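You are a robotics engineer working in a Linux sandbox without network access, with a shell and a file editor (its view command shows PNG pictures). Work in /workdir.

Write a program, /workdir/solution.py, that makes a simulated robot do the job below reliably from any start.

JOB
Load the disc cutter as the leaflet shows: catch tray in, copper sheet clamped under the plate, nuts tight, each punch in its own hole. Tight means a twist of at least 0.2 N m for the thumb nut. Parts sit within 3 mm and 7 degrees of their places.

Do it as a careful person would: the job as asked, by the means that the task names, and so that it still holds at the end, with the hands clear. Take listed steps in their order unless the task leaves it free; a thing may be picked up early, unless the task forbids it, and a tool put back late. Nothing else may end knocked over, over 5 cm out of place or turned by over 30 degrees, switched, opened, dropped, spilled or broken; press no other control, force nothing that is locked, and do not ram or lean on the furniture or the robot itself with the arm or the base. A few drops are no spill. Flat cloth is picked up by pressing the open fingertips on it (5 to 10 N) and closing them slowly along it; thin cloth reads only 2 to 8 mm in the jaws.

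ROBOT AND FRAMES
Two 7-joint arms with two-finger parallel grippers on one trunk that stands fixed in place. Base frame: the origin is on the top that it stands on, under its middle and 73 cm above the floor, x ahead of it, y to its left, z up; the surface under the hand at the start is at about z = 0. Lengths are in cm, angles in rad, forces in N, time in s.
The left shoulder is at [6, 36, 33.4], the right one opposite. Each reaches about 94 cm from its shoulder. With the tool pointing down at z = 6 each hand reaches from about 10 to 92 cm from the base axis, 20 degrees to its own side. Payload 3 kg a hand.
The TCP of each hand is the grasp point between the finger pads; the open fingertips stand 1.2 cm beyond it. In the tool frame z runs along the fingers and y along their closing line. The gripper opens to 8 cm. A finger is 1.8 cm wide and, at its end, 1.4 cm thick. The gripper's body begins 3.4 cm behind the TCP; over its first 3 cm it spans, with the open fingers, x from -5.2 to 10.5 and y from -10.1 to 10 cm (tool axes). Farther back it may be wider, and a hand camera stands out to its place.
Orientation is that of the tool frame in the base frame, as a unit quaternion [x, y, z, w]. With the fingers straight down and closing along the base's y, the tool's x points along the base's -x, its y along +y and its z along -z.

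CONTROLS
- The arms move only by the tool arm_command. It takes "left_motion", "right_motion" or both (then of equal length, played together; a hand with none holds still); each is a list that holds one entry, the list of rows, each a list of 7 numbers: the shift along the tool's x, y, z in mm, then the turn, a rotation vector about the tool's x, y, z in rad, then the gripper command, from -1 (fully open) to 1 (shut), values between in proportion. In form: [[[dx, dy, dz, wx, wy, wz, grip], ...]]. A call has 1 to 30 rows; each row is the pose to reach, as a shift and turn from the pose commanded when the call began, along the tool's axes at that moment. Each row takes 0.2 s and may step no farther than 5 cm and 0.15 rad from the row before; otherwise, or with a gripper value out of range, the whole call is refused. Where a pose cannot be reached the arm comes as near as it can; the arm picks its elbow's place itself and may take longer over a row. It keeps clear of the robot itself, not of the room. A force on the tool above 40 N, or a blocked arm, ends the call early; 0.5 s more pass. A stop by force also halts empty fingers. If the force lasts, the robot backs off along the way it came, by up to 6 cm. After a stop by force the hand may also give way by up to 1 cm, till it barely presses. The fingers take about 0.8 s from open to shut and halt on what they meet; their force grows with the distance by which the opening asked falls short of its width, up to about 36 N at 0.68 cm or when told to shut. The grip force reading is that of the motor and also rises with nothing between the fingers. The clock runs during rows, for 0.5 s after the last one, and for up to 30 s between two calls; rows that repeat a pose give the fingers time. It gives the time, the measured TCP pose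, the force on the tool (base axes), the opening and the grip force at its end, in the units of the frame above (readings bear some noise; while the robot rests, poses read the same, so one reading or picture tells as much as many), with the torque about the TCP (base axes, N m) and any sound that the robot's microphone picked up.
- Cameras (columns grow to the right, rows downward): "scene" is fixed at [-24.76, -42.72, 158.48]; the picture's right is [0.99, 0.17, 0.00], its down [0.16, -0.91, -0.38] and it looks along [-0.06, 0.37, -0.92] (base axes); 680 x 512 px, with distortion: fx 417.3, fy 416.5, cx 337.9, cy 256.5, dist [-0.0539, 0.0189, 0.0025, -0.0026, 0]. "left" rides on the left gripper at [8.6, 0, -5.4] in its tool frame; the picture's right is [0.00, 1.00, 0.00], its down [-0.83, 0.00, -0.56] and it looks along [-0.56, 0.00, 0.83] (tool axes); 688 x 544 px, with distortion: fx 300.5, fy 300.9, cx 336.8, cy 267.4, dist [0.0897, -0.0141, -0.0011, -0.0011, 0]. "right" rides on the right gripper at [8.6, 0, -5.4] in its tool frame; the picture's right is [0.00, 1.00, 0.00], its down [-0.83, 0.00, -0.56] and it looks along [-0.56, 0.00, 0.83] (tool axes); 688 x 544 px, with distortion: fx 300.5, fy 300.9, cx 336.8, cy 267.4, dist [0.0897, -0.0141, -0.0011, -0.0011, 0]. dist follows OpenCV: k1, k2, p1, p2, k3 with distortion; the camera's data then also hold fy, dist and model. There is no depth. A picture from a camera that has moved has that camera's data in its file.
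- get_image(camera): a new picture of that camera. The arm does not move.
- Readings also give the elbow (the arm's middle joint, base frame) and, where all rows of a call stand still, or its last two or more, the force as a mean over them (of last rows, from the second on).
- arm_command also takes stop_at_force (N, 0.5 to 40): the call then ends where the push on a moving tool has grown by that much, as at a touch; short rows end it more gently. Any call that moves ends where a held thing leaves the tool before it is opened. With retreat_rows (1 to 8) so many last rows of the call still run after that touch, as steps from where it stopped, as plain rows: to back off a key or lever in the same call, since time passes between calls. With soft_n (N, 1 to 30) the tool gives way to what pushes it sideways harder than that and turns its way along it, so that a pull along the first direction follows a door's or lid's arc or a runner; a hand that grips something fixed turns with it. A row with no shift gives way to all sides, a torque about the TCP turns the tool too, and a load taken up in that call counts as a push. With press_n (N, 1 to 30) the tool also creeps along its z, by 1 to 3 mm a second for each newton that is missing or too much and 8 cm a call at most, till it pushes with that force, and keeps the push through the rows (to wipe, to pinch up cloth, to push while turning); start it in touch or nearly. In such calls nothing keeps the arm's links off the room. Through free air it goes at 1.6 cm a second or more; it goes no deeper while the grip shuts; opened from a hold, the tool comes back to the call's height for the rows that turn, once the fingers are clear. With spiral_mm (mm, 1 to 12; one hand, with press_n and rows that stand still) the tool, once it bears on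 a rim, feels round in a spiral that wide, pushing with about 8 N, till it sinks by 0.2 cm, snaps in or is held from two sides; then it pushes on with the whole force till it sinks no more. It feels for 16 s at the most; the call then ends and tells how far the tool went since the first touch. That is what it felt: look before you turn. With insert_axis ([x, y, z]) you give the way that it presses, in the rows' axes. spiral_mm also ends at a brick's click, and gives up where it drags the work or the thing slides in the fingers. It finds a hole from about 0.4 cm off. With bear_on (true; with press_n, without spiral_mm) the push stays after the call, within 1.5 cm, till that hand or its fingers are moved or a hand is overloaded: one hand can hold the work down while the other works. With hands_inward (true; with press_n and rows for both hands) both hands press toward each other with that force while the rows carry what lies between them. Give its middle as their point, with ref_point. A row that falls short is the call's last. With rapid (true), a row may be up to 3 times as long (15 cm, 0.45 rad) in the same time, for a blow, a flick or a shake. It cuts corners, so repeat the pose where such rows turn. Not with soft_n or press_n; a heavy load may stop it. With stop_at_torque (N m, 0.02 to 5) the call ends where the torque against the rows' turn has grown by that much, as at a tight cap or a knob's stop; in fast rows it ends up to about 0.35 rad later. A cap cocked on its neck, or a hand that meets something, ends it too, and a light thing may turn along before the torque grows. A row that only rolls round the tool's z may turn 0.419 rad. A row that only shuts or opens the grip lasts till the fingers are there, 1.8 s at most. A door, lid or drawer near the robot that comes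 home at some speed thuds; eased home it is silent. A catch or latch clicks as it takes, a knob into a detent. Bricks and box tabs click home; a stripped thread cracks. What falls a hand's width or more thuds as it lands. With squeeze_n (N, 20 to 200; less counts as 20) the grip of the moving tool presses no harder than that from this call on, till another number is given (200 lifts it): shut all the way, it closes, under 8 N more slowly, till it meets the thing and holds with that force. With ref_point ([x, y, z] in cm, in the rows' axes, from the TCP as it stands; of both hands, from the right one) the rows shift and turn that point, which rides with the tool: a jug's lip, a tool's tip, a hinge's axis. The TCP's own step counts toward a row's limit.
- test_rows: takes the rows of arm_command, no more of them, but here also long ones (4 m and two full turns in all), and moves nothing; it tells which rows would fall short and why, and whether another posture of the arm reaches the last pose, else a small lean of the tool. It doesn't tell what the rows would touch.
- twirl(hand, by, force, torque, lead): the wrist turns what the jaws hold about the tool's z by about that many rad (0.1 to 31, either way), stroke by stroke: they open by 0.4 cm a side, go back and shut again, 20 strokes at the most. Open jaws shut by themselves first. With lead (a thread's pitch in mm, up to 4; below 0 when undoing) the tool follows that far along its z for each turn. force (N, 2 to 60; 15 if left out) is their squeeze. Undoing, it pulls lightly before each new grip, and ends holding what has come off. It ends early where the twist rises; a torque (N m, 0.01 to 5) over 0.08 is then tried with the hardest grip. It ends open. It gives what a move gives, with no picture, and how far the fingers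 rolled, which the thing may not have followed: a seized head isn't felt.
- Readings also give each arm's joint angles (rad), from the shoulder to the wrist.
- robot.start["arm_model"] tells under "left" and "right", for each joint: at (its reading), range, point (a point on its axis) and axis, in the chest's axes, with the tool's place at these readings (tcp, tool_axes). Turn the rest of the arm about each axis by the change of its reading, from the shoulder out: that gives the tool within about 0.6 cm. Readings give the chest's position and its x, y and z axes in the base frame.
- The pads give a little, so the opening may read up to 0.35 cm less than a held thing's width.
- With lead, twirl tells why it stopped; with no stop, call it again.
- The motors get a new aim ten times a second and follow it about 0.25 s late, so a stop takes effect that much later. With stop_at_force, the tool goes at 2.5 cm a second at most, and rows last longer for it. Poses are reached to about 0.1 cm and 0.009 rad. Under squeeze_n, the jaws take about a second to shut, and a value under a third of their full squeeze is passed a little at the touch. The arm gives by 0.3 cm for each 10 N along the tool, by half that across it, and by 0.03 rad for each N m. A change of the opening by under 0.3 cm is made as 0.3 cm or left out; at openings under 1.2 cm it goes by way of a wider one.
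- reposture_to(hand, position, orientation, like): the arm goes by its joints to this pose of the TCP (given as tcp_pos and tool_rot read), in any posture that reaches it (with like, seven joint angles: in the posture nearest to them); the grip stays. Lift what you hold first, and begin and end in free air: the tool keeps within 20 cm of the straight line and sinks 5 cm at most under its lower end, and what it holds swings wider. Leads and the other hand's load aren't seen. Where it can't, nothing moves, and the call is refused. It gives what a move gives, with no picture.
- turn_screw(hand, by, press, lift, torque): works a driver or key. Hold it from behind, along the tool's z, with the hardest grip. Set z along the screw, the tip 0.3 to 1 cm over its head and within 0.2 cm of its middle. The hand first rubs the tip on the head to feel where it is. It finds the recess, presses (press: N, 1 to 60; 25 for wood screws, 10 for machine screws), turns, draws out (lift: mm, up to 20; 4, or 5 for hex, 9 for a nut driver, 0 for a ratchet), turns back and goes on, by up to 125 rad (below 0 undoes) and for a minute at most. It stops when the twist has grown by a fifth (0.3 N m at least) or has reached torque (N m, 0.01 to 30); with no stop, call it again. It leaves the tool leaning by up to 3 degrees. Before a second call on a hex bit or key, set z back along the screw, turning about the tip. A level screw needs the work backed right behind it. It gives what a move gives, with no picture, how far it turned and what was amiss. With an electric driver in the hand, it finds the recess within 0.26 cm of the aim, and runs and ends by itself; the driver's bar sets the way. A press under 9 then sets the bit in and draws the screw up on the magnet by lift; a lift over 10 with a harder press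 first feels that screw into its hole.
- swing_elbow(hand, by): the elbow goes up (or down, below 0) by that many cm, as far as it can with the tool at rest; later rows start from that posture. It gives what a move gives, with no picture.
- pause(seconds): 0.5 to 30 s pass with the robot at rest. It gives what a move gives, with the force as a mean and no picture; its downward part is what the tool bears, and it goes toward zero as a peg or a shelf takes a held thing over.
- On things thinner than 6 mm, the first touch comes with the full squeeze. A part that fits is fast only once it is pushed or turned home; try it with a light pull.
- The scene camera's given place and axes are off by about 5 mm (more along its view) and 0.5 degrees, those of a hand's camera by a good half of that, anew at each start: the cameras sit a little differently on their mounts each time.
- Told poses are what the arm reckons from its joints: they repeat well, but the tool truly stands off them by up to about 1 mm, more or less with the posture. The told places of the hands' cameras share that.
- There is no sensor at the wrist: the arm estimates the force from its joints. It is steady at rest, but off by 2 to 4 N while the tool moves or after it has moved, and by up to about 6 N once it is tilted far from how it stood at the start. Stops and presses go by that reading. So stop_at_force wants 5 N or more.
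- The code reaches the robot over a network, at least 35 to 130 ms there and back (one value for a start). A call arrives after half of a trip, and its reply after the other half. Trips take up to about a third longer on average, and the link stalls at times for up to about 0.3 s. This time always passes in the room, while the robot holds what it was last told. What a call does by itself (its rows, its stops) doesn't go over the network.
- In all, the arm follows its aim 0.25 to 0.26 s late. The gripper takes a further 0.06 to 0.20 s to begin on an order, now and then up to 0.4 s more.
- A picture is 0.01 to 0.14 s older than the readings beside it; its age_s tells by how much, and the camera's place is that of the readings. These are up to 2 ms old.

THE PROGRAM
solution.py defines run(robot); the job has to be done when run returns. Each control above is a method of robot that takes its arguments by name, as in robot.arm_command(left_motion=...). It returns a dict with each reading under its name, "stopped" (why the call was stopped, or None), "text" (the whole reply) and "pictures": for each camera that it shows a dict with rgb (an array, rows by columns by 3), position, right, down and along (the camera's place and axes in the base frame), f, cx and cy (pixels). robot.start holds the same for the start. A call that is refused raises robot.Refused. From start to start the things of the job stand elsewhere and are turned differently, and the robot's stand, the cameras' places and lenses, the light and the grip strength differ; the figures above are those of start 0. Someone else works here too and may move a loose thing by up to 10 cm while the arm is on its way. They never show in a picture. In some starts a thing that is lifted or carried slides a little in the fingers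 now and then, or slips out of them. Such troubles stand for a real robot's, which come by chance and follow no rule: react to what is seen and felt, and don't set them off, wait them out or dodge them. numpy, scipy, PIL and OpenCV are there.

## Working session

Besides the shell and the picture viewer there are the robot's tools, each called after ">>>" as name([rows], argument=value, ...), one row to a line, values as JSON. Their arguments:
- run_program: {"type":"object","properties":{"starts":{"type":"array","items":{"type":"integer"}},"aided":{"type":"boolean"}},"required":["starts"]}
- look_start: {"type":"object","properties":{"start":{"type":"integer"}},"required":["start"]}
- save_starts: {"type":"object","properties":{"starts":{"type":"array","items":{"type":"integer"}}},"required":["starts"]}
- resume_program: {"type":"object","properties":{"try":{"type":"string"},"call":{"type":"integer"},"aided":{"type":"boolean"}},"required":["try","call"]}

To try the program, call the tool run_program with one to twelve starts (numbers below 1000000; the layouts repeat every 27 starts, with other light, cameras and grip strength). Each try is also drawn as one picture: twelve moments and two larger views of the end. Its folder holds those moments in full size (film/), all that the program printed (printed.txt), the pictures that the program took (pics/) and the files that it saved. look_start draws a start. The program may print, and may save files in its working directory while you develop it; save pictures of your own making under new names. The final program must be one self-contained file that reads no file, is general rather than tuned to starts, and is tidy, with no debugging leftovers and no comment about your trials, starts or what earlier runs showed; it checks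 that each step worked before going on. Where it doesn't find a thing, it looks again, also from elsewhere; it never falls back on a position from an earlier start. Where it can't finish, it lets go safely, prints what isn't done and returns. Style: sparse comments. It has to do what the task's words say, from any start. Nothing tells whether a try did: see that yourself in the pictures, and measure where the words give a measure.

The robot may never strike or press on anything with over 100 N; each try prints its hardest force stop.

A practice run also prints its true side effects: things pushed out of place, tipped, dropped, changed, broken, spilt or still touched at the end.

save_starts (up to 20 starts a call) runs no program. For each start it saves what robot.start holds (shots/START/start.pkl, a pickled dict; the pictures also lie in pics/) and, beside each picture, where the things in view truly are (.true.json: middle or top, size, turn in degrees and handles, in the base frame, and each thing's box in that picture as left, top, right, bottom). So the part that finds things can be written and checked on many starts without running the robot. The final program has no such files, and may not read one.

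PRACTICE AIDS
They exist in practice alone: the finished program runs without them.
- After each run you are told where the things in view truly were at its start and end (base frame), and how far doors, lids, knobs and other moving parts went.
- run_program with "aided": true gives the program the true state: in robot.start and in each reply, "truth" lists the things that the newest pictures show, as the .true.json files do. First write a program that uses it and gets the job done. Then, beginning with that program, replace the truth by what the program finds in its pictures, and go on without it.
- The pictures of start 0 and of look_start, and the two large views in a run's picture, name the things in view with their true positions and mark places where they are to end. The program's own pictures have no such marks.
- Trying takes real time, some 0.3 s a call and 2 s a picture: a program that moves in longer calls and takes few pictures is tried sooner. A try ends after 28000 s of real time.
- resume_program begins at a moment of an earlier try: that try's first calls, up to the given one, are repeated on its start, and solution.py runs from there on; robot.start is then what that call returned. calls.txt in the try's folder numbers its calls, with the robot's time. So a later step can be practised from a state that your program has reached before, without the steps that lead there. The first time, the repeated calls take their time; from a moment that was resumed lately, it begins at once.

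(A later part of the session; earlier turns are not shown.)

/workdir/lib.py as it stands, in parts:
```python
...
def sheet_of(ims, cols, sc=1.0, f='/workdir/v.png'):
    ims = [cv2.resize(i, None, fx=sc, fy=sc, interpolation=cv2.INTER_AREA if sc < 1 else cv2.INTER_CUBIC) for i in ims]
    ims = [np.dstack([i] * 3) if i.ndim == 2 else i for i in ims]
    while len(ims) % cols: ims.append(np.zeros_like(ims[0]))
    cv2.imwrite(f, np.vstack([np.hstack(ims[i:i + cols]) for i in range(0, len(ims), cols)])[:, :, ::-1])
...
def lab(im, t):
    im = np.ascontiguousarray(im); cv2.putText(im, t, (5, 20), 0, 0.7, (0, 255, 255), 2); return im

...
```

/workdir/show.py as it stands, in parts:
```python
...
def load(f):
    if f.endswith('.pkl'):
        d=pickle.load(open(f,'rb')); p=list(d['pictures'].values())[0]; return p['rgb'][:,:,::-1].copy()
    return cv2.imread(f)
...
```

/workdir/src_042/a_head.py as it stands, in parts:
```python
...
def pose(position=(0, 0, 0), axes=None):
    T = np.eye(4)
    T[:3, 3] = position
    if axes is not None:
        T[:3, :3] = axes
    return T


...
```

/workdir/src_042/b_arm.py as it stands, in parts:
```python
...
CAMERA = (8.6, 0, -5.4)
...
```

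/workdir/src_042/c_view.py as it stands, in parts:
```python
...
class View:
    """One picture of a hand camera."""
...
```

>>> run_program(starts=[215,206,207,208,217,220,223,226,229,210])

```text
start 215: the program ran to its end; ended at 2534 s after 1413 calls; force stops 0; side effects: none; picture: runs/042_start215/film.png
truly, at the start (base frame, cm): catch tray middle [28.4, -19.0, 1.8], turned -73.0 degrees; copper sheet middle [24.0, 24.1, 2.2], turned -90.0 degrees; guide plate middle [39.1, 4.1, 2.3], turned -90.0 degrees; ten millimetre punch middle [38.6, 24.1, 3.5], turned -90.0 degrees; sixteen millimetre punch middle [36.4, 38.0, 2.6], turned 73.0 degrees; nineteen millimetre punch middle [46.0, -22.9, 2.6], turned 154.0 degrees; twenty-two millimetre punch middle [25.3, 40.2, 2.6], turned -15.0 degrees; thumb nut middle [20.7, 9.8, 1.7], turned -10.0 degrees; thumb nut middle [9.1, 16.8, 0.8], turned -116.0 degrees; leaflet middle [56.4, 5.6, 13.3], turned -87.0 degrees; green work board middle [30.6, 4.1, 1.2], turned -90.0 degrees; disc cutter base middle [28.6, 4.1, 4.5], turned -90.0 degrees
truly, at the end (base frame, cm): catch tray middle [27.1, 4.0, 2.2], turned -90.0 degrees; copper sheet middle [28.6, 4.1, 5.2], turned -90.0 degrees; guide plate middle [28.6, 4.1, 5.8], turned -90.0 degrees; ten millimetre punch middle [38.6, 24.1, 3.5], turned -90.0 degrees; twelve millimetre punch middle [16.1, 10.2, 2.6], turned -60.0 degrees; fourteen millimetre punch middle [16.1, -10.9, 2.6], turned -120.0 degrees; sixteen millimetre punch middle [36.4, 38.0, 2.6], turned 73.0 degrees; nineteen millimetre punch middle [46.0, -22.9, 2.6], turned 154.0 degrees; twenty-two millimetre punch middle [25.3, 40.2, 2.6], turned -15.0 degrees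; thumb nut middle [28.5, 12.7, 7.2], turned -41.0 degrees; thumb nut middle [28.6, -4.5, 7.1], turned -10.0 degrees
Trouble: the catch tray is not properly in its place.
Trouble: a part slipped out of the fingers.
Trouble: a nut is not on its stud.
Trouble: the thumb nut was not found.
Trouble: the thumb nut is not where it was.
Trouble: the thumb nut was not found.
Trouble: the thumb nut was not found.
Trouble: the thumb nut was not found.
Trouble: the thumb nut was not found.
Trouble: the thumb nut was not found.
Trouble: the thumb nut was not found.
Trouble: the thumb nut was not found.
Trouble: the thumb nut was not found.
Not done: thumb nut not in place, 10 mm punch not in place, 12 mm punch not in place, 14 mm punch not in place, 16 mm punch not in place, 19 mm punch not in place, 22 mm punch not in place, nuts not felt to be tight.

start 206: the program ran to its end; ended at 2314 s after 1310 calls; force stops 1, the hardest at 47 N; side effects: none; picture: runs/042_start206/film.png
truly, at the start (base frame, cm): catch tray middle [31.3, -15.8, 1.8], turned 7.0 degrees; copper sheet middle [29.0, 29.1, 2.2], turned -90.0 degrees; guide plate middle [44.1, 9.1, 2.3], turned -90.0 degrees; ten millimetre punch middle [43.6, 29.1, 3.5], turned -90.0 degrees; twelve millimetre punch middle [43.6, -6.3, 3.5], turned -90.0 degrees; fourteen millimetre punch middle [24.4, -3.4, 3.5], turned 179.0 degrees; sixteen millimetre punch middle [51.8, 36.6, 2.6], turned 163.0 degrees; nineteen millimetre punch middle [37.4, -6.9, 3.5], turned 105.0 degrees; twenty-two millimetre punch middle [50.2, -9.6, 1.1], turned 90.0 degrees; thumb nut middle [9.3, 17.9, 0.8], turned -165.0 degrees; thumb nut middle [47.3, 39.9, 0.8], turned -41.0 degrees; leaflet middle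 [63.1, 5.6, 13.3], turned -90.0 degrees; disc cutter base middle [33.6, 9.1, 4.5], turned -90.0 degrees; green work board middle [35.6, 9.1, 1.2], turned -90.0 degrees; blue cloth middle [45.1, -36.9, 1.6], its own corners [[49.8, -46.9, 0.5], [44.6, -37.2, 0.1], [36.0, -25.8, 0.1], [51.8, -38.8, 0.1]], 26% lying open
truly, at the end (base frame, cm): catch tray middle [31.8, 9.3, 2.2], turned -87.0 degrees; copper sheet middle [33.1, 9.4, 5.2], turned -87.0 degrees; guide plate middle [33.1, 9.3, 5.8], turned -87.0 degrees; ten millimetre punch middle [43.6, 29.1, 3.5], turned -90.0 degrees; twelve millimetre punch middle [43.6, -6.3, 3.5], turned -90.0 degrees; fourteen millimetre punch middle [24.4, -3.4, 3.5], turned 179.0 degrees; sixteen millimetre punch middle [19.7, 4.6, 2.6], turned 30.0 degrees; nineteen millimetre punch middle [37.4, -6.9, 3.5], turned 105.0 degrees; twenty-two millimetre punch middle [50.2, -9.6, 1.1], turned 90.0 degrees; thumb nut middle [33.6, 0.7, 7.2], turned -40.0 degrees; thumb nut middle [32.6, 17.9, 7.2], turned 145.0 degrees
Trouble: a part slipped out of the fingers.
Trouble: a nut is not on its stud.
Trouble: the thumb nut was not found.
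Trouble: the thumb nut was not found.
Trouble: the thumb nut was not found.
Trouble: the thumb nut was not found.
Trouble: the thumb nut was not found.
Trouble: the thumb nut was not found.
Trouble: the thumb nut was not found.
Trouble: the thumb nut was not found.
Trouble: the thumb nut was not found.
Trouble: the thumb nut was not found.
Not done: thumb nut not in place, 10 mm punch not in place, 12 mm punch not in place, 14 mm punch not in place, 16 mm punch not in place, 19 mm punch not in place, 22 mm punch not in place, nuts not felt to be tight.

start 207: the program ran to its end; ended at 1047 s after 517 calls; force stops 0; side effects: none; picture: runs/042_start207/film.png
truly, at the start (base frame, cm): catch tray middle [14.9, -2.4, 0.9], turned -38.0 degrees; copper sheet middle [29.0, 34.1, 2.2], turned -90.0 degrees; guide plate middle [44.1, 14.1, 2.3], turned -90.0 degrees; ten millimetre punch middle [43.6, 34.1, 3.5], turned -90.0 degrees; fourteen millimetre punch middle [32.9, -7.1, 3.5], turned 98.0 degrees; twenty-two millimetre punch middle [39.7, -2.7, 3.5], turned -38.0 degrees; thumb nut middle [47.2, 30.4, 1.7], turned 139.0 degrees; leaflet middle [62.0, 14.7, 13.3], turned -87.0 degrees
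truly, at the end (base frame, cm): catch tray middle [32.3, 14.1, 2.2], turned -90.0 degrees; copper sheet middle [33.7, 14.1, 5.2], turned -90.0 degrees; guide plate middle [33.6, 14.2, 5.8], turned -90.0 degrees; ten millimetre punch middle [33.6, 20.1, 7.8], turned -135.0 degrees; twelve millimetre punch middle [33.6, 18.2, 7.8], turned -30.0 degrees; fourteen millimetre punch middle [33.6, 16.3, 7.8], turned 97.0 degrees; sixteen millimetre punch middle [33.7, 14.1, 7.8], turned 90.0 degrees; nineteen millimetre punch middle [33.6, 11.6, 7.8], turned 76.0 degrees; twenty-two millimetre punch middle [33.6, 8.8, 7.8], turned -38.0 degrees; thumb nut middle [33.6, 5.5, 7.2], turned 75.0 degrees; thumb nut middle [33.6, 22.7, 7.2], turned 112.0 degrees
The disc cutter is loaded.

start 208: the program ran to its end; ended at 1170 s after 603 calls; force stops 0; side effects: none; picture: runs/042_start208/film.png
truly, at the start (base frame, cm): catch tray middle [19.8, -19.3, 1.8], turned -1.0 degrees; copper sheet middle [24.0, 24.1, 2.2], turned -90.0 degrees; guide plate middle [39.1, 4.1, 2.3], turned -90.0 degrees; ten millimetre punch middle [38.6, 24.1, 3.5], turned -90.0 degrees; twelve millimetre punch middle [38.6, -11.3, 3.5], turned -90.0 degrees; fourteen millimetre punch middle [43.4, -10.7, 2.6], turned 104.0 degrees; sixteen millimetre punch middle [34.5, 23.3, 3.5], turned 43.0 degrees; thumb nut middle [32.6, 31.4, 1.7], turned 135.0 degrees; leaflet middle [55.7, 8.2, 13.3], turned -90.0 degrees; disc cutter base middle [28.6, 4.1, 4.5], turned -90.0 degrees; green work board middle [30.6, 4.1, 1.2], turned -90.0 degrees; blue cloth middle [40.1, -41.9, 1.6], its own corners [[44.8, -51.9, 0.5], [39.6, -42.2, 0.1], [31.0, -30.8, 0.1], [46.8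, -43.8, 0.1]], 26% lying open
truly, at the end (base frame, cm): catch tray middle [27.3, 4.0, 2.2], turned -90.0 degrees; copper sheet middle [28.6, 4.0, 5.2], turned -90.0 degrees; guide plate middle [28.6, 4.1, 5.8], turned -90.0 degrees; ten millimetre punch middle [28.6, 10.0, 7.8], turned -164.0 degrees; twelve millimetre punch middle [28.6, 8.2, 7.8], turned -135.0 degrees; fourteen millimetre punch middle [28.6, 6.2, 7.8], turned 148.0 degrees; sixteen millimetre punch middle [28.6, 4.0, 7.8], turned 13.0 degrees; nineteen millimetre punch middle [28.6, 1.5, 7.8], turned 94.0 degrees; twenty-two millimetre punch middle [28.6, -1.2, 7.8], turned -109.0 degrees; thumb nut middle [28.6, -4.5, 7.2], turned 66.0 degrees; thumb nut middle [28.6, 12.7, 7.2], turned 83.0 degrees
Trouble: the 10 mm punch could not be set down where it should go.
The disc cutter is loaded.

start 217: the program ran to its end; ended at 1062 s after 540 calls; force stops 0; side effects: none; picture: runs/042_start217/film.png
truly, at the start (base frame, cm): catch tray middle [25.4, -16.1, 1.8], turned -85.0 degrees; copper sheet middle [29.0, 29.1, 2.2], turned -90.0 degrees; guide plate middle [44.1, 9.1, 2.3], turned -90.0 degrees; ten millimetre punch middle [43.6, 29.1, 3.5], turned -90.0 degrees; sixteen millimetre punch middle [20.8, 26.2, 0.8], turned 87.0 degrees; nineteen millimetre punch middle [26.6, 4.6, 3.5], turned 40.0 degrees; twenty-two millimetre punch middle [19.9, 33.2, 1.1], turned -89.0 degrees; thumb nut middle [60.2, 38.5, 0.8], turned -65.0 degrees; thumb nut middle [38.6, 28.1, 1.7], turned 78.0 degrees; leaflet middle [61.3, 8.6, 13.3], turned -93.0 degrees
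truly, at the end (base frame, cm): catch tray middle [32.3, 9.2, 2.2], turned -90.0 degrees; copper sheet middle [33.6, 9.1, 5.2], turned -90.0 degrees; guide plate middle [33.7, 9.2, 5.8], turned -90.0 degrees; ten millimetre punch middle [33.7, 15.1, 7.8], turned -120.0 degrees; twelve millimetre punch middle [33.7, 13.2, 7.8], turned -90.0 degrees; fourteen millimetre punch middle [33.7, 11.3, 7.8], turned 114.0 degrees; sixteen millimetre punch middle [33.7, 9.1, 7.8], turned -176.0 degrees; nineteen millimetre punch middle [33.7, 6.6, 7.8], turned 30.0 degrees; twenty-two millimetre punch middle [33.7, 3.9, 7.8], turned -76.0 degrees; thumb nut middle [33.6, 0.5, 7.2], turned 163.0 degrees; thumb nut middle [33.6, 17.7, 7.2], turned 171.0 degrees
The disc cutter is loaded.

start 220: the program ran to its end; ended at 1117 s after 532 calls; force stops 0; side effects: none; picture: runs/042_start220/film.png
truly, at the start (base frame, cm): catch tray middle [29.0, -15.5, 1.8], turned -18.0 degrees; copper sheet middle [24.0, 24.1, 2.2], turned -90.0 degrees; guide plate middle [39.1, 4.1, 2.3], turned -90.0 degrees; ten millimetre punch middle [38.6, 24.1, 3.5], turned -90.0 degrees; sixteen millimetre punch middle [45.2, 24.9, 0.8], turned 90.0 degrees; nineteen millimetre punch middle [19.4, -4.7, 3.5], turned -152.0 degrees; twenty-two millimetre punch middle [45.6, 29.2, 1.1], turned 97.0 degrees; thumb nut middle [45.3, 35.8, 0.8], turned -84.0 degrees; leaflet middle [57.6, 7.1, 13.3], turned -92.0 degrees; disc cutter base middle [28.6, 4.1, 4.5], turned -90.0 degrees; green work board middle [30.6, 4.1, 1.2], turned -90.0 degrees
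truly, at the end (base frame, cm): catch tray middle [27.2, 4.2, 2.2], turned -90.0 degrees; copper sheet middle [28.6, 4.2, 5.2], turned -90.0 degrees; guide plate middle [28.6, 4.2, 5.8], turned -90.0 degrees; ten millimetre punch middle [28.6, 10.1, 7.8], turned -135.0 degrees; twelve millimetre punch middle [28.6, 8.3, 7.8], turned -90.0 degrees; fourteen millimetre punch middle [28.6, 6.3, 7.8], turned -30.0 degrees; sixteen millimetre punch middle [28.7, 4.1, 7.8], turned -163.0 degrees; nineteen millimetre punch middle [28.6, 1.6, 7.8], turned -124.0 degrees; twenty-two millimetre punch middle [28.6, -1.1, 7.8], turned 180.0 degrees; thumb nut middle [28.6, 12.8, 7.2], turned -103.0 degrees; thumb nut middle [28.6, -4.4, 7.2], turned 156.0 degrees
The disc cutter is loaded.

start 223: the simulator could not run this start; take another

start 226: the program ran to its end; ended at 968 s after 495 calls; force stops 0; side effects: none; picture: runs/042_start226/film.png
truly, at the start (base frame, cm): catch tray middle [19.7, 6.7, 1.5], turned 21.0 degrees; copper sheet middle [29.0, 24.1, 2.2], turned -90.0 degrees; guide plate middle [44.1, 4.1, 2.3], turned -90.0 degrees; ten millimetre punch middle [43.6, 24.1, 3.5], turned -90.0 degrees; twelve millimetre punch middle [43.6, -11.3, 3.5], turned -90.0 degrees; fourteen millimetre punch middle [35.5, -19.9, 3.5], turned 63.0 degrees; nineteen millimetre punch middle [18.1, -12.4, 2.6], turned -49.0 degrees; twenty-two millimetre punch middle [13.6, 19.7, 2.6], turned -10.0 degrees; thumb nut middle [22.8, 25.8, 1.1], turned 17.0 degrees; thumb nut middle [38.5, 36.8, 0.8], turned -133.0 degrees; leaflet middle [60.8, 4.4, 13.3], turned -94.0 degrees; disc cutter base middle [33.6, 4.1, 4.5], turned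 -90.0 degrees; green work board middle [35.6, 4.1, 1.2], turned -90.0 degrees
truly, at the end (base frame, cm): catch tray middle [32.2, 4.1, 2.2], turned -90.0 degrees; copper sheet middle [33.7, 4.1, 5.2], turned -90.0 degrees; guide plate middle [33.7, 4.1, 5.8], turned -90.0 degrees; ten millimetre punch middle [33.7, 10.0, 7.8], turned -120.0 degrees; twelve millimetre punch middle [33.7, 8.2, 7.8], turned -120.0 degrees; fourteen millimetre punch middle [33.7, 6.2, 7.8], turned 78.0 degrees; sixteen millimetre punch middle [33.7, 4.0, 7.8], turned 179.0 degrees; nineteen millimetre punch middle [33.7, 1.6, 7.8], turned -37.0 degrees; twenty-two millimetre punch middle [33.7, -1.2, 7.8], turned -56.0 degrees; thumb nut middle [33.6, 12.7, 7.2], turned -179.0 degrees; thumb nut middle [33.6, -4.5, 7.2], turned 98.0 degrees
The disc cutter is loaded.

start 229: the program ran to its end; ended at 936 s after 474 calls; force stops 0; side effects: none; picture: runs/042_start229/film.png
truly, at the start (base frame, cm): catch tray middle [25.3, -11.4, 1.8], turned -90.0 degrees; copper sheet middle [24.0, 29.1, 2.2], turned -90.0 degrees; guide plate middle [39.1, 9.1, 2.3], turned -90.0 degrees; twelve millimetre punch middle [38.6, -6.3, 3.5], turned -90.0 degrees; sixteen millimetre punch middle [34.1, 44.4, 2.6], turned 154.0 degrees; twenty-two millimetre punch middle [50.9, 33.4, 2.6], turned 60.0 degrees; thumb nut middle [34.6, 35.6, 1.7], turned 77.0 degrees; thumb nut middle [53.3, 40.6, 0.8], turned -29.0 degrees; leaflet middle [54.5, 6.8, 13.3], turned -91.0 degrees; green work board middle [30.6, 9.1, 1.2], turned -90.0 degrees; disc cutter base middle [28.6, 9.1, 4.5], turned -90.0 degrees
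truly, at the end (base frame, cm): catch tray middle [27.3, 9.2, 2.2], turned -90.0 degrees; copper sheet middle [28.6, 9.1, 5.2], turned -90.0 degrees; guide plate middle [28.7, 9.1, 5.8], turned -90.0 degrees; ten millimetre punch middle [28.7, 15.0, 7.8], turned -120.0 degrees; twelve millimetre punch middle [28.7, 13.2, 7.8], turned -135.0 degrees; fourteen millimetre punch middle [28.7, 11.2, 7.8], turned 177.0 degrees; sixteen millimetre punch middle [28.7, 9.0, 7.8], turned -146.0 degrees; nineteen millimetre punch middle [28.7, 6.6, 7.8], turned 52.0 degrees; twenty-two millimetre punch middle [28.7, 3.8, 7.8], turned -123.0 degrees; thumb nut middle [28.7, 17.7, 7.2], turned 35.0 degrees; thumb nut middle [28.6, 0.5, 7.2], turned -128.0 degrees
The disc cutter is loaded.

start 210: the program ran to its end; ended at 1208 s after 600 calls; force stops 0; side effects: none; picture: runs/042_start210/film.png
truly, at the start (base frame, cm): catch tray middle [31.0, -16.5, 1.8], turned 2.0 degrees; copper sheet middle [29.0, 29.1, 2.2], turned -90.0 degrees; guide plate middle [44.1, 9.1, 2.3], turned -90.0 degrees; ten millimetre punch middle [43.6, 29.1, 3.5], turned -90.0 degrees; twelve millimetre punch middle [43.6, -6.3, 3.5], turned -90.0 degrees; fourteen millimetre punch middle [24.4, 2.6, 3.5], turned 167.0 degrees; nineteen millimetre punch middle [50.7, -13.3, 0.9], turned 93.0 degrees; twenty-two millimetre punch middle [19.9, -2.4, 1.1], turned 91.0 degrees; thumb nut middle [45.0, 42.6, 0.8], turned 61.0 degrees; leaflet middle [62.3, 13.3, 13.3], turned -90.0 degrees; disc cutter base middle [33.6, 9.1, 4.5], turned -90.0 degrees; green work board middle [35.6, 9.1, 1.2], turned -90.0 degrees; blue cloth middle [45.1, -36.8, 1.6], its own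 corners [[49.8, -46.9, 0.5], [44.6, -37.2, 0.1], [36.0, -25.8, 0.1], [51.8, -38.8, 0.1]], 26% lying open
truly, at the end (base frame, cm): catch tray middle [32.3, 9.2, 2.2], turned -90.0 degrees; copper sheet middle [33.7, 9.1, 5.2], turned -90.0 degrees; guide plate middle [33.7, 9.2, 5.8], turned -90.0 degrees; ten millimetre punch middle [33.7, 15.1, 7.8], turned -120.0 degrees; twelve millimetre punch middle [33.7, 13.3, 7.8], turned -90.0 degrees; fourteen millimetre punch middle [33.7, 11.3, 7.8], turned -165.0 degrees; sixteen millimetre punch middle [33.7, 9.1, 7.8], turned -88.0 degrees; nineteen millimetre punch middle [33.7, 6.6, 7.8], turned 120.0 degrees; twenty-two millimetre punch middle [33.7, 3.9, 7.8], turned 165.0 degrees; thumb nut middle [33.6, 0.6, 7.2], turned 116.0 degrees; thumb nut middle [33.6, 17.8, 7.2], turned 47.0 degrees
The disc cutter is loaded.
```

```bash
cd /workdir; for d in runs/041* runs/042*; do echo $d $(stat -c %y $d/calls.txt 2>/dev/null | cut -c1-19) $(ls $d/pics 2>/dev/null| wc -l); done; nproc; uptime; grep -n "twirl" runs/042_start215/calls.txt | cut -c1-200 | head -30; echo;  grep -n "twirl" runs/042_start206/calls.txt | cut -c1-200 | head -30; ls runs/042_start215/pics | head -5
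```

```text
runs/041_start204 1970-01-01 00:00:00 206
runs/041_start205 1970-01-01 00:00:00 198
runs/042_start206 1970-01-01 00:00:00 716
runs/042_start207 1970-01-01 00:00:00 212
runs/042_start208 1970-01-01 00:00:00 226
runs/042_start210 1970-01-01 00:00:00 232
runs/042_start215 1970-01-01 00:00:00 746
runs/042_start217 1970-01-01 00:00:00 216
runs/042_start220 1970-01-01 00:00:00 218
runs/042_start223 318
runs/042_start226 1970-01-01 00:00:00 206
runs/042_start229 1970-01-01 00:00:00 184
2
 05:42:22 up 2 days, 27 min,  0 users,  load average: 0.06, 0.35, 0.70
431:431 750.9 s twirl
433:433 775.1 s twirl
435:435 788.9 s twirl
437:437 802.2 s twirl
439:439 815.5 s twirl
441:441 837.0 s twirl
443:443 851.1 s twirl
468:468 944.5 s twirl
470:470 955.5 s twirl
472:472 966.4 s twirl
474:474 977.3 s twirl
476:476 997.0 s twirl
489:489 1030.2 s twirl
491:491 1041.1 s twirl
493:493 1052.2 s twirl
495:495 1063.2 s twirl
497:497 1074.2 s twirl
499:499 1087.5 s twirl
501:501 1099.0 s twirl
503:503 1112.1 s twirl
505:505 1127.4 s twirl
507:507 1142.6 s twirl

336:336 579.0 s twirl
338:338 591.9 s twirl
340:340 604.1 s twirl
342:342 617.0 s twirl
344:344 628.7 s twirl
346:346 641.4 s twirl
348:348 655.0 s twirl
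374:374 747.7 s twirl
376:376 758.7 s twirl
378:378 772.6 s twirl
380:380 787.5 s twirl
393:393 819.7 s twirl
395:395 831.2 s twirl
397:397 843.2 s twirl
399:399 855.0 s twirl
401:401 868.3 s twirl
403:403 883.7 s twirl
000_left.json
000_left.png
000_right.json
000_right.png
000_scene.json
```

```bash
cd /workdir; sed -n '478,530p' runs/042_start215/calls.txt | tr '\n' ';' | cut -c1-2500; echo; ls runs/042_start215/pics | grep png | sed -n '85,125p' | tr '\n' ' '; echo; echo; sed -n '382,420p' runs/042_start206/calls.txt | tr '\n' ';'; echo;  ls runs/042_start206/pics | grep png | sed -n '60,100p' | tr '\n' ' '; echo; ls runs/042_start223; cat runs/042_start223/printed.txt; ls runs/042_start223/pics | tail -3; cat runs/042_start215/pics/000_left.json; cat show.py; cat lib.py
```

```text
478 1001.5 s arm_command;479 1001.6 s get_image;480 1002.8 s reposture_to;481 1005.0 s reposture_to;482 1005.9 s arm_command;483 1006.0 s get_image;484 1009.7 s arm_command;485 1012.8 s arm_command;486 1018.5 s arm_command;487 1019.3 s arm_command;488 1022.4 s arm_command;489 1030.2 s twirl;490 1033.2 s arm_command;491 1041.1 s twirl;492 1044.2 s arm_command;493 1052.2 s twirl;494 1055.4 s arm_command;495 1063.2 s twirl;496 1066.3 s arm_command;497 1074.2 s twirl;498 1077.2 s arm_command;499 1087.5 s twirl;500 1090.5 s arm_command;501 1099.0 s twirl;502 1102.1 s arm_command;503 1112.1 s twirl;504 1115.1 s arm_command;505 1127.4 s twirl;506 1130.4 s arm_command;507 1142.6 s twirl;508 1146.3 s arm_command;509 1147.1 s arm_command;510 1147.2 s get_image;511 1148.3 s reposture_to;512 1152.0 s reposture_to;513 1153.8 s arm_command;514 1154.7 s arm_command;515 1154.8 s get_image;516 1155.7 s reposture_to;517 1157.0 s reposture_to;518 1157.8 s arm_command;519 1158.0 s get_image;520 1158.9 s reposture_to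;521 1162.8 s reposture_to;522 1163.6 s arm_command;523 1163.8 s get_image;524 1164.7 s reposture_to;525 1167.9 s reposture_to;526 1168.7 s arm_command;527 1168.8 s get_image;528 1169.7 s reposture_to;529 1172.4 s reposture_to;530 1173.2 s arm_command;

1202_left.png 1206_right.png 1209_right.png 1212_right.png 1215_right.png 1218_right.png 1221_right.png 1224_right.png 1227_right.png 122_right.png 1230_right.png 1233_right.png 1236_right.png 1239_right.png 1243_left.png 1246_left.png 1249_left.png 124_left.png 1252_left.png 1255_left.png 1258_left.png 1261_left.png 1265_left.png 1268_left.png 1271_left.png 1274_left.png 1277_left.png 1281_right.png 1284_right.png 1287_right.png 1290_right.png 1293_right.png 1296_right.png 1299_right.png 1303_right.png 1306_right.png 1309_right.png 1312_right.png 1315_right.png 1318_right.png 1321_right.png 

382 792.1 s arm_command;383 792.2 s get_image;384 793.4 s reposture_to;385 795.6 s reposture_to;386 796.4 s arm_command;387 796.5 s get_image;388 800.2 s arm_command;389 803.3 s arm_command;390 808.1 s arm_command;391 808.9 s arm_command;392 811.9 s arm_command;393 819.7 s twirl;394 822.7 s arm_command;395 831.2 s twirl;396 834.2 s arm_command;397 843.2 s twirl;398 846.2 s arm_command;399 855.0 s twirl;400 858.0 s arm_command;401 868.3 s twirl;402 871.4 s arm_command;403 883.7 s twirl;404 887.3 s arm_command;405 888.1 s arm_command;406 888.2 s get_image;407 889.2 s reposture_to;408 892.7 s reposture_to;409 894.1 s arm_command;410 894.9 s arm_command;411 895.0 s get_image;412 895.9 s reposture_to;413 897.1 s reposture_to;414 897.9 s arm_command;415 898.0 s get_image;416 898.9 s reposture_to;417 903.1 s reposture_to;418 903.9 s arm_command;419 904.0 s get_image;420 904.9 s reposture_to;
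1108_left.png 1112_left.png 1116_left.png 1120_left.png 1124_left.png 1129_left.png 1133_left.png 1137_left.png 1141_left.png 1145_left.png 1149_right.png 1152_right.png 1155_right.png 1158_right.png 1161_right.png 1164_right.png 1167_right.png 1170_right.png 1173_right.png 1177_right.png 1180_right.png 1183_right.png 1186_right.png 1189_right.png 118_right.png 1192_right.png 1196_right.png 1200_left.png 1203_left.png 1206_left.png 1209_left.png 1212_left.png 1215_left.png 1218_left.png 1221_left.png 1224_left.png 1227_left.png 1230_left.png 1233_left.png 1237_right.png 1241_right.png 
pics
printed.txt
solution.py
Trouble: a part slipped out of the fingers.
Trouble: a part slipped out of the fingers.
Trouble: the jaws did not shut properly on the thumb nut.
Trouble: the thumb nut is not where it was.
742_right.png
747_right.json
747_right.png
{"position": [37.56, 45.77, 34.34], "right": [0.0001, 1.0, 0.0014], "down": [0.8277, -0.0009, 0.5612], "along": [0.5612, 0.0011, -0.8277], "f": 300.5, "cx": 336.8, "cy": 267.4, "fy": 300.9, "dist": [0.0897, -0.0141, -0.0011, -0.0011, 0], "model": "radial", "age_s": 0.024}import sys,cv2,pickle,numpy as np
def load(f):
    if f.endswith('.pkl'):
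        d=pickle.load(open(f,'rb')); p=list(d['pictures'].values())[0]; return p['rgb'][:,:,::-1].copy()
    return cv2.imread(f)
if __name__=='__main__':
    sc=float(sys.argv[1]); cols=int(sys.argv[2])
    ims=[cv2.resize(load(f)[::-1,::-1],None,fx=sc,fy=sc,interpolation=cv2.INTER_CUBIC if sc>=1 else cv2.INTER_AREA) for f in sys.argv[3:]]
    while len(ims)%cols: ims.append(np.zeros_like(ims[0]))
    cv2.imwrite('v.png',np.vstack([np.hstack(ims[i:i+cols]) for i in range(0,len(ims),cols)]))
import glob, pickle, sys, time
for f in sorted(glob.glob('/workdir/src/[a-z]_*.py')): exec(compile(open(f).read(), f, 'exec'))
def data(s):
    d = pickle.load(open(sorted(glob.glob(f'/workdir/runs/*_start{s}/data.pkl'))[-1], 'rb'))
    mounts = {h: Lens() for h in HANDS}
    vs = []
    for k in d['shots']:
        v = View(k['picture'], mounts[k['hand']], k['tool'], k['width']); v.tag, v.hand = k['tag'], k['hand']; vs.append(v)
    return vs, d['truth']
def sheet_of(ims, cols, sc=1.0, f='/workdir/v.png'):
    ims = [cv2.resize(i, None, fx=sc, fy=sc, interpolation=cv2.INTER_AREA if sc < 1 else cv2.INTER_CUBIC) for i in ims]
    ims = [np.dstack([i] * 3) if i.ndim == 2 else i for i in ims]
    while len(ims) % cols: ims.append(np.zeros_like(ims[0]))
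    cv2.imwrite(f, np.vstack([np.hstack(ims[i:i + cols]) for i in range(0, len(ims), cols)])[:, :, ::-1])
def crop(v, P, size=200, sc=2, marks=None):
    u = v.project(np.array(P, float)); M = np.array([[-sc, 0, size / 2 + sc * u[0]], [0, -sc, size / 2 + sc * u[1]]])
    im = cv2.warpAffine(v.rgb, M, (size, size), flags=cv2.INTER_CUBIC)
    if marks is not None:
        for p in v.project(marks) @ M[:, :2].T + M[:, 2]: cv2.circle(im, tuple(np.clip(p, -9, 9999).round().astype(int).tolist()), 1, (0, 255, 255), -1)
    return im
def phys(run, f='phys.pkl'):
    d = pickle.load(open(glob.glob(f'/workdir/runs/{run}*/{f}')[0], 'rb'))
    mounts = {h: Lens() for h in HANDS}; vs = []
    for k in d['shots']:
        v = View(k['picture'], mounts[k['hand']], k['tool'], k['width']); v.tag, v.hand, v.truth = k['tag'], k['hand'], k.get('truth'); vs.append(v)
    return vs
def lab(im, t):
    im = np.ascontiguousarray(im); cv2.putText(im, t, (5, 20), 0, 0.7, (0, 255, 255), 2); return im

def ortho(v, C, x0, x1, y0, y1, z, ppc, img=None):
    xs = np.arange(x1, x0, -1 / ppc); ys = np.arange(y1, y0, -1 / ppc)
    P = np.stack([*np.meshgrid(xs, ys, indexing='ij'), np.full((len(xs), len(ys)), z)], -1)
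    uv = v.project(apply(C, P)).astype(np.float32)
    return cv2.remap(v.rgb if img is None else img, uv, None, cv2.INTER_CUBIC)
def get(tr, n): return [t for t in tr if n in t['name']]
def cutter_of(tr): return pose(np.array(get(tr, 'cutter base')[0]['centre']) * [1, 1, 0])
def calibrated(s):
    vs, tr = data(s); C = cutter_of(tr)
    for h in HANDS:
        hv = [v for v in vs if v.hand == h and v.tag in ('die', 'survey')]
        if hv: fit(CUTTER, C, hv, (1, 1, .01, .05, .05, 3), (12, 8, 5, 3, 2, 2), lens=hv[0].lens)
    return vs, tr, C
SIZES = {'ten': 1.0, 'twelve': 1.2, 'fourteen': 1.4, 'sixteen': 1.6, 'nineteen': 1.9, 'twenty-two': 2.2}
def shape_of(t):
    n = t['name']
    return PUNCHES[SIZES[n.split()[0]]] if 'punch' in n else {'catch tray': TRAY, 'copper sheet': SHEET, 'guide plate': PLATE, 'thumb nut': NUT}.get(n)
def rough(t):
    sh = shape_of(t); return pose(t['centre'], turn(Z, t['yaw'] + 90)) @ pose(-sh.middle)
def overlay(v, sh, T, size=400, sc=2, others=()):
    e, o = sh.edges(T, v, others); return crop(v, apply(T, sh.middle), size, sc, apply(T, e[:, 0]))
def trunk_solids():
    t = [rod(pose(), 5, 0, 7.5), rod(pose((-4, 0, 0)), 3, 0, 110)]
    for y in (36, -36): T = pose((6, y, 0)); t += [rod(T, 8, 0, 28), Solid(T, (-16, -9.5, 0), (3.5, 9.5, 5))]
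    return t
def compare(bench, tr, quiet=True):
    out = []
    for p in bench.parts:
        ts = [t for t in tr if shape_of(t) is p.shape]
        if p.T is None: out.append(f'MISSING {p.name}'); continue
        if not ts: continue
        t = min(ts, key=lambda t: np.linalg.norm(p.middle - t['centre'])); e = p.middle - t['centre']
        dt = tilt_of(p.T) - t['tilt']; dy = 0
        if p.shape in (TRAY, PLATE, SHEET): dy = (heading(p.T) - t['yaw'] - 90 + 180) % 360 - 180
        if p.shape is SHEET: dy = (dy + 90) % 180 - 90
        bad = np.linalg.norm(e) > 0.3 or abs(dt) > 4 or abs(dy) > 2
        if bad or not quiet: out.append(f"{'BAD ' if bad else ''}{p.name} e{e.round(2).tolist()} tilt {tilt_of(p.T):.0f}/{t['tilt']} dy {dy:.1f} s{getattr(p, 'score', 0):.2f}")
        elif p.size and t['tilt'] > 45: out.append(f'{p.name} top->{p.T[:2, 2].round(1).tolist()} at x{(p.middle - bench.board[:3, 3])[0]:.0f}')
    return out
class FakeRobot:
    class Refused(Exception): pass
    def __init__(s): s.start = pickle.load(open('/workdir/shots/13/start.pkl', 'rb'))
def job_from(state):
    j = Job(FakeRobot()); b = j.bench
    b.board, b.leaflet, b.cutter.T = state['board'], state['leaflet'], state['cutter']; b.cloth = [Solid(T, -h, h) for T, h in state['cloth']]
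    for p, (T, d) in zip(b.parts, state['parts']): p.T, p.done = T, d
    b.sheet.home = b.sheet.T
    return j
def lean_of(T): return f'y{math.degrees(math.atan2(-T[1, 0], -T[0, 0])):.0f} l{math.degrees(math.asin(np.clip(T[2, 0], -1, 1))):.0f}'
def dry(j, verbose=True):
    b = j.bench; out = []
    def carry_out(m):
        t = time.time() - j.t0
        if verbose or not m.final or m.cost > 3.5 or t > 8: out.append(f"{m.part.name} {m.arm.name[0]} {'' if m.final else 'ASIDE' + str((m.place.T[:3, 3] - b.board[:3, 3]).round().tolist()) + ' T%d' % tilt_of(m.place.T)} {'RELAY ' + lean_of(m.grip.relay.tool) + str(m.grip.relay.tool[2, 3]) + ('' if j.chooser.meeting(m.arm, m.part, m.grip, m.grip.relay) else ' NOMEET') if m.grip.relay else ''}{'ASKEW' * m.grip.askew} g{m.grip.approach[:3, 3].round(1).tolist()} c{m.grip.cost:.1f}+{m.pick.cost:.1f}+{m.place.cost:.1f} {lean_of(m.pick.T @ m.grip.tool)}>{lean_of(m.place.T @ (m.grip.relay or m.grip).tool)} {t:.0f}s")
        m.part.T, m.part.done = m.place.T, m.final; j.t0 = time.time()
    j.drag = lambda p: out.append('DRAG ' + str([(e.T[4, :3, 3] - e.T[2, :3, 3]).round(1).tolist() for e, a in j.chooser.drag_ends(p)]))
    j.carry_out = carry_out; [setattr(n, 'twist', 1) for n in b.nuts]; j.t0 = time.time()
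    try:
        for _ in range(30):
            if not j.step(): break
        else: out.append('LOOP')
    except Trouble as e: out.append(f'TROUBLE {e} {time.time() - j.t0:.0f}s')
    return out
def why(j, part, n=6, grips=None):
    b = j.bench; rows = []
    loose = [o for o in b.parts if o is not part and o.T is not None and not o.done]
    for g in grips or grips_for(part):
        for T in likenesses(part, part.T):
            tools = np.array([T @ g.approach @ pose(-k * Z) for k in (HOVER, 3, 0)])
            if tools[0, 2, 2] > -0.15: continue
            body, fing = carried(tools, HAND_BODY).reshape(-1, 3), carried(tools, finger_points(g.opening)).reshape(-1, 3)
            th = b.things(part, *loose)
            c = dict(tb=gap(body, th) - .3, tf=gap(fing, th) - .12, sb=gap(body, b.supports()) - .3, sf=gap(fing, b.supports()) - .1, rb=gap(body, b.room()) - .3, rf=gap(fing, b.room()) - .4, trunk=min(gap(body, b.trunk), gap(fing, b.trunk)) - .7)
            for o in loose: c[o.name] = float(room_beside(tools, g.opening, o.solids()).min())
            rows.append((min(v for k, v in c.items() if ' ' not in k), c, g, tools))
    rows.sort(key=lambda r: -r[0])
    for m, c, g, tools in rows[:n]:
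        w = [round(float(Planner(a, a.other, REST, b, [part] + loose).postures(tools[None])[1][0]), 1) for a in (j.left, j.right)]
        print('   ', lean_of(tools[0]), 'grip', g.tool[:3, 3].round(2), (inverse(g.tool) @ g.approach)[1, 2:].round(2), {k: round(float(v), 2) for k, v in c.items() if v < 0.3}, 'ik L/R', w)
def run_views(run):
    """Views of a dev run, each with .m (meta); lenses as they were at the end."""
    import json
    from PIL import Image
    d = glob.glob(f'/workdir/runs/{run}')[0]; P = pickle.load(open(d + '/views.pkl', 'rb')); lenses = {h: Lens() for h in HANDS}; out = {}
    for m in P['views']: lenses[m['hand']].mount, lenses[m['hand']].white = m['mount'], m['white']
    files = sorted((f for f in glob.glob(d + '/pics/*.png') if not f.split('/')[-1].startswith('000')), key=lambda f: int(f.split('/')[-1].split('_')[0]))[-len(P['views']):]
    class Lazy(dict):
        def __missing__(s, n):
            m = s.meta[n]; f = files[list(s.meta).index(n)][:-4]; assert m['hand'] in f
            pic = json.load(open(f + '.json')); pic['rgb'] = np.array(Image.open(f + '.png').convert('RGB'))
            v = View(pic, lenses[m['hand']], m['tool'], m['width']); v.m, v.n = m, n; s[n] = v; return v
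    out = Lazy(); out.meta = {m['n']: m for m in P['views']}; out.start = P['start']; out.lenses = lenses
    return out
def job_at(V, n):
    FakeRobot.__init__ = lambda s: setattr(s, 'start', dict(V.start))
    m = V.meta[n]; j = job_from(m['state'])
    for a, q in zip((j.left, j.right), m['joints']):
        j.link.reading[a.name + '_joint angles'] = q; T = a.chain.forward(np.array(q)[None])[0][0]
        j.link.reading[a.name + '_tcp_pos'], j.link.reading[a.name + '_tool_rot'] = T[:3, 3], Rotation.from_matrix(T[:3, :3]).as_quat()
        a.lens = V.lenses[a.name]
    return j
```

```bash
cd /workdir; A=runs/042_start215/pics; B=runs/042_start206/pics; ls $A | grep png | sort -n | awk -F_ '$1>415 && $1<560' | tr '\n' ' '; echo; ls $B | grep png | sort -n | awk -F_ '$1>320 && $1<460' | tr '\n' ' '; python show.py 0.75 3 $A/479_*.png $A/483_*.png $A/510_*.png $B/383_*.png $B/387_*.png $B/406_*.png; grep -n "def snap" -A14 dev.py | head -30; sed -n 40,80p z_debug.py
```

```text
416_left.png 423_right.png 426_right.png 432_right.png 438_right.png 443_right.png 446_right.png 449_right.png 460_right.png 465_right.png 493_right.png 497_right.png 529_right.png 533_right.png 
323_left.png 331_left.png 336_left.png 339_left.png 343_left.png 346_left.png 350_left.png 360_left.png 366_right.png 395_right.png 400_right.png 431_right.png 435_right.png 456_right.png 32:def snap(run, n):
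33-    d = pickle.load(open(f'{run}/snap_{n}.pkl', 'rb')); v = V(list(d['pictures'].values())[0]); v.state = d['state']; v.hand = d['hand']; v.truth = d.get('truth'); return v
34-def save(im, f='v.png'): cv2.imwrite(f, np.ascontiguousarray(im[:, :, ::-1]))
35-from scipy.ndimage import map_coordinates
36-def circ(c, r, n=24):
37-    a = np.linspace(0, 2 * np.pi, n, endpoint=False)
38-    e = np.c_[np.cos(a), np.sin(a), 0 * a]
39-    return np.stack([np.array(c) + r * e, np.array(c) + r * e + .01 * np.c_[-e[:, 1], e[:, 0], 0 * a]], 1)
40-def line(a, b, n):
41-    a, b = np.array(a, float), np.array(b, float); t = (np.arange(n)[:, None] + .5) / n
42-    p = a + (b - a) * t; return np.stack([p, p + .01 * (b - a) / np.linalg.norm(b - a)], 1)
43-def edges(v, E, rng, c=None):
44-    uv = v.proj(E, c); p = uv[:, 0]; t = uv[:, 1] - p; t /= np.linalg.norm(t, axis=1, keepdims=True); n = np.c_[-t[:, 1], t[:, 0]]
45-    s = np.arange(-rng - 1, rng + 1.01, .5)
46-    if not hasattr(v, 'g'): v.g = cv2.GaussianBlur(v.rgb.astype(np.float32), (0, 0), .7)
_look = Arm.look
def look(self):
    v = _look(self); v.n = D['n']; j = D['job']; b = j.bench
    D['views'].append(dict(n=D['n'], hand=self.name, tool=v.tool, width=v.width, mount=self.lens.mount.copy(), white=self.lens.white, truth=D['truth'], tag=traceback.extract_stack()[-2].name,
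        held=j.held and b.parts.index(j.held), grip=j.held and j.grip.tool, joints=(j.left.joints, j.right.joints),
        state=dict(board=b.board, leaflet=b.leaflet, cutter=b.cutter.T, cloth=[(c.T, c.half) for c in b.cloth], parts=[(p.T, p.done) for p in b.parts])))
    return v
Arm.look = look
def wrap(cls, name, after, before=None):
    f = getattr(cls, name)
    def g(self, *a, **k):
        if before: before(self, *a, **k)
        r = f(self, *a, **k); after(self, r, *a, **k); return r
    setattr(cls, name, g)
def after_survey(j, r):
    b = j.bench; say('SURVEY', err(b.cutter), 'leaflet', None if b.leaflet is None else r2((inverse(b.board) @ b.leaflet)[:2, 3], 1))
    seen = {}
    for v in D['views'][-30:]:
        for t in v['truth']:
            if shape_of(t): seen[(t['name'], tuple(np.round(np.array(t['centre']) / 2)) if 'nut' in t['name'] else 0)] = t
    keep, D['truth'] = D['truth'], list(seen.values())
    for p in b.parts:
        if not p.done: say('   ', err(p))
    D['truth'] = keep
wrap(Job, 'survey', after_survey)
def lean_of(T): return f'yaw {math.degrees(math.atan2(-T[1, 0], -T[0, 0])):.0f} lean {math.degrees(math.asin(np.clip(T[2, 0], -1, 1))):.0f}'
wrap(Job, 'carry_out', lambda j, r, m: say('  ->', 'DONE' if m.part.done else 'not done', err(m.part)),
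     lambda j, m: say('MOVE', m.part.name, m.arm.name, 'final' if m.final else 'aside' + str(r2(m.place.T[:3, 3] - j.bench.board[:3, 3], 1)), f'cost {m.grip.cost:.1f}+{m.pick.cost:.1f}+{m.place.cost:.1f}', 'pick', lean_of(m.pick.T @ m.grip.tool), 'RELAY' * bool(m.grip.relay) + 'ASKEW' * m.grip.askew, 'place', lean_of(m.place.T @ (m.grip.relay or m.grip).tool), 'grip', r2(m.grip.approach[:3, 3])))
wrap(Bench, 'track', lambda b, r, p, v: say('  track', err(p)))
wrap(Bench, 'check_seat', lambda b, r, p, v: say('  seat', r, err(p), 'rel', r2((inverse(b.cutter.T) @ p.T)[:3, 3])))
def before_sight(j, final): D['g'] = j.grip.tool
def after_sight(j, r, final):
    p = j.held; d = inverse(j.grip.tool) @ D['g']
    say('  sight', err(p), 'change', r2((inverse(j.grip.tool) @ pose(p.shape.middle) - inverse(D['g']) @ pose(p.shape.middle))[:3, 3]), f'{math.degrees(rotvec(d[:3, :3])[1]):.1f}', 'w', j.arm.width, '| cutter', err(j.bench.cutter).split('ERR')[-1] if final else '')
wrap(Job, 'sight', after_sight, before_sight)
wrap(Job, 'lower', lambda j, r, g, f: say('  lower', r, 'short', r2(j.arm.tool[:3, 3] - (g @ j.grip.tool)[:3, 3]), 'F', r2(j.arm.read('contact_force'), 1)))
wrap(Planner, 'travel', lambda p, r, g: r or say('  NO WAY', p.arm.name, r2(p.arm.joints), r2(g)))
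_init = Job.__init__
def init(self, robot):
    D['job'] = self; _init(self, robot)
Job.__init__ = init[ WARN:0@0.007] global loadsave.cpp:275 findDecoder imread_('runs/042_start215/pics/479_*.png'): can't open/read file: check file path/integrity
Traceback (most recent call last):
  File "/workdir/show.py", line 8, in <module>
    ims=[cv2.resize(load(f)[::-1,::-1],None,fx=sc,fy=sc,interpolation=cv2.INTER_CUBIC if sc>=1 else cv2.INTER_AREA) for f in sys.argv[3:]]
                    ~~~~~~~^^^^^^^^^^^
TypeError: 'NoneType' object is not subscriptable
```

View /workdir/v.png

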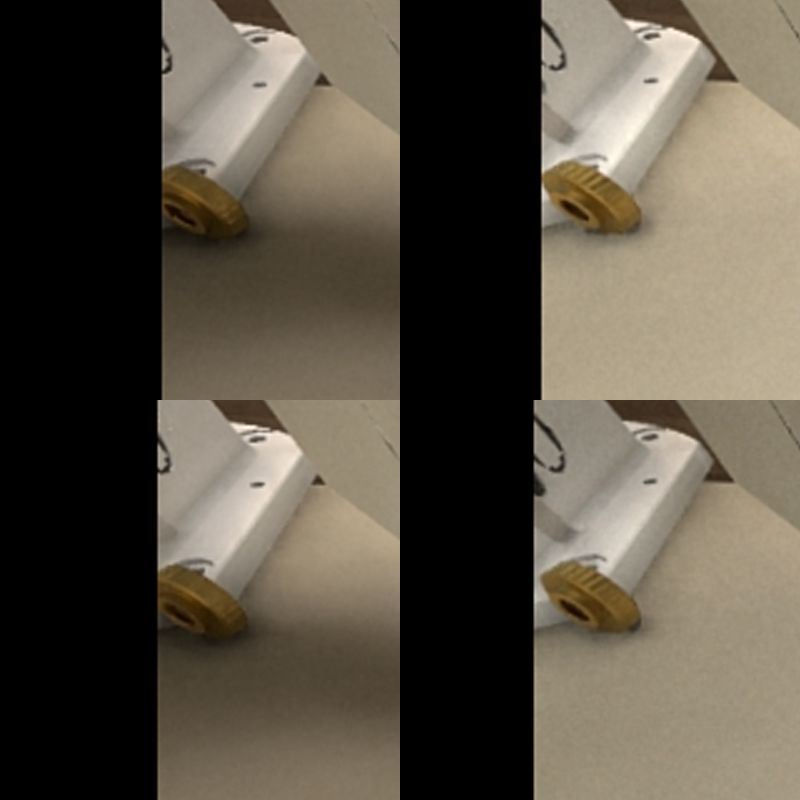

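```bash
cd /workdir; cat > rv.py <<'E'
import glob, json
from lib import *
from PIL import Image
def pics(run):
    d = f'/workdir/runs/{run}'
    calls = [int(l.split()[0]) for l in open(d + '/calls.txt') if 'get_image' in l]
    files = sorted((f for f in glob.glob(d + '/pics/*.png') if not f.split('/')[-1].startswith('000')), key=lambda f: int(f.split('/')[-1].split('_')[0]))
    assert len(calls) == len(files), (len(calls), len(files))
    return dict(zip(calls, files))
def view_of(f, lens, width=8.0):
    pic = json.load(open(f[:-4] + '.json')); pic['rgb'] = np.array(Image.open(f).convert('RGB'))
    cam = np.array([pic['right'], pic['down'], pic['along']]).T
    mount = np.array([[0, 1, 0], [-0.8277, 0, -0.5612], [-0.5612, 0, 0.8277]]).T
    R = Rotation.from_matrix(cam @ mount.T).as_matrix()
    tool = pose(np.array(pic['position']) - R @ np.array(CAMERA), R)
    return View(pic, lens, tool, width)
E
PYTHONPATH=. python - <<'E'
from rv import *
ims=[]
for run,ns in (('042_start215',(479,483,510)),('042_start206',(383,387,406))):
    P=pics(run)
    for n in ns:
        print(n,P[n]); ims.append(lab(np.array(Image.open(P[n]).convert('RGB'))[::-1,::-1],f'{run[-3:]} {n}'))
sheet_of(ims,3,0.75)
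E
```

```text
Traceback (most recent call last):
  File "<stdin>", line 1, in <module>
  File "/workdir/rv.py", line 2, in <module>
    from lib import *
  File "/workdir/lib.py", line 2, in <module>
    for f in sorted(glob.glob('/workdir/src/[a-z]_*.py')): exec(compile(open(f).read(), f, 'exec'))
                                                           ~~~~^^^^^^^^^^^^^^^^^^^^^^^^^^^^^^^^^^^^
  File "/workdir/src/a_head.py", line 11, in <module>
    import cv2
ModuleNotFoundError: No module named 'cv2'
```

View /workdir/v.png

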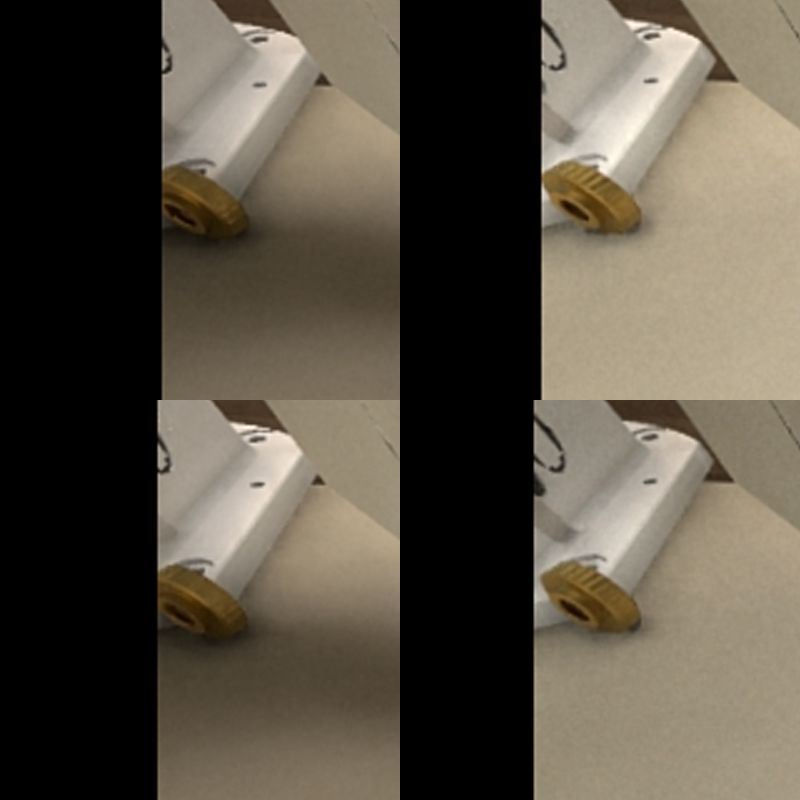

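```bash
cd /workdir; python - <<'E'
import sys; sys.path.insert(0,'.')
from rv import *
ims=[]
for run,ns in (('042_start215',(479,483,510)),('042_start206',(383,387,406))):
    P=pics(run)
    for n in ns:
        print(n,P[n]); ims.append(lab(np.array(Image.open(P[n]).convert('RGB'))[::-1,::-1],f'{run[-3:]} {n}'))
sheet_of(ims,3,0.75)
E
```

```text
479 /workdir/runs/042_start215/pics/529_right.png
483 /workdir/runs/042_start215/pics/533_right.png
510 /workdir/runs/042_start215/pics/562_right.png
383 /workdir/runs/042_start206/pics/431_right.png
387 /workdir/runs/042_start206/pics/435_right.png
406 /workdir/runs/042_start206/pics/456_right.png
```

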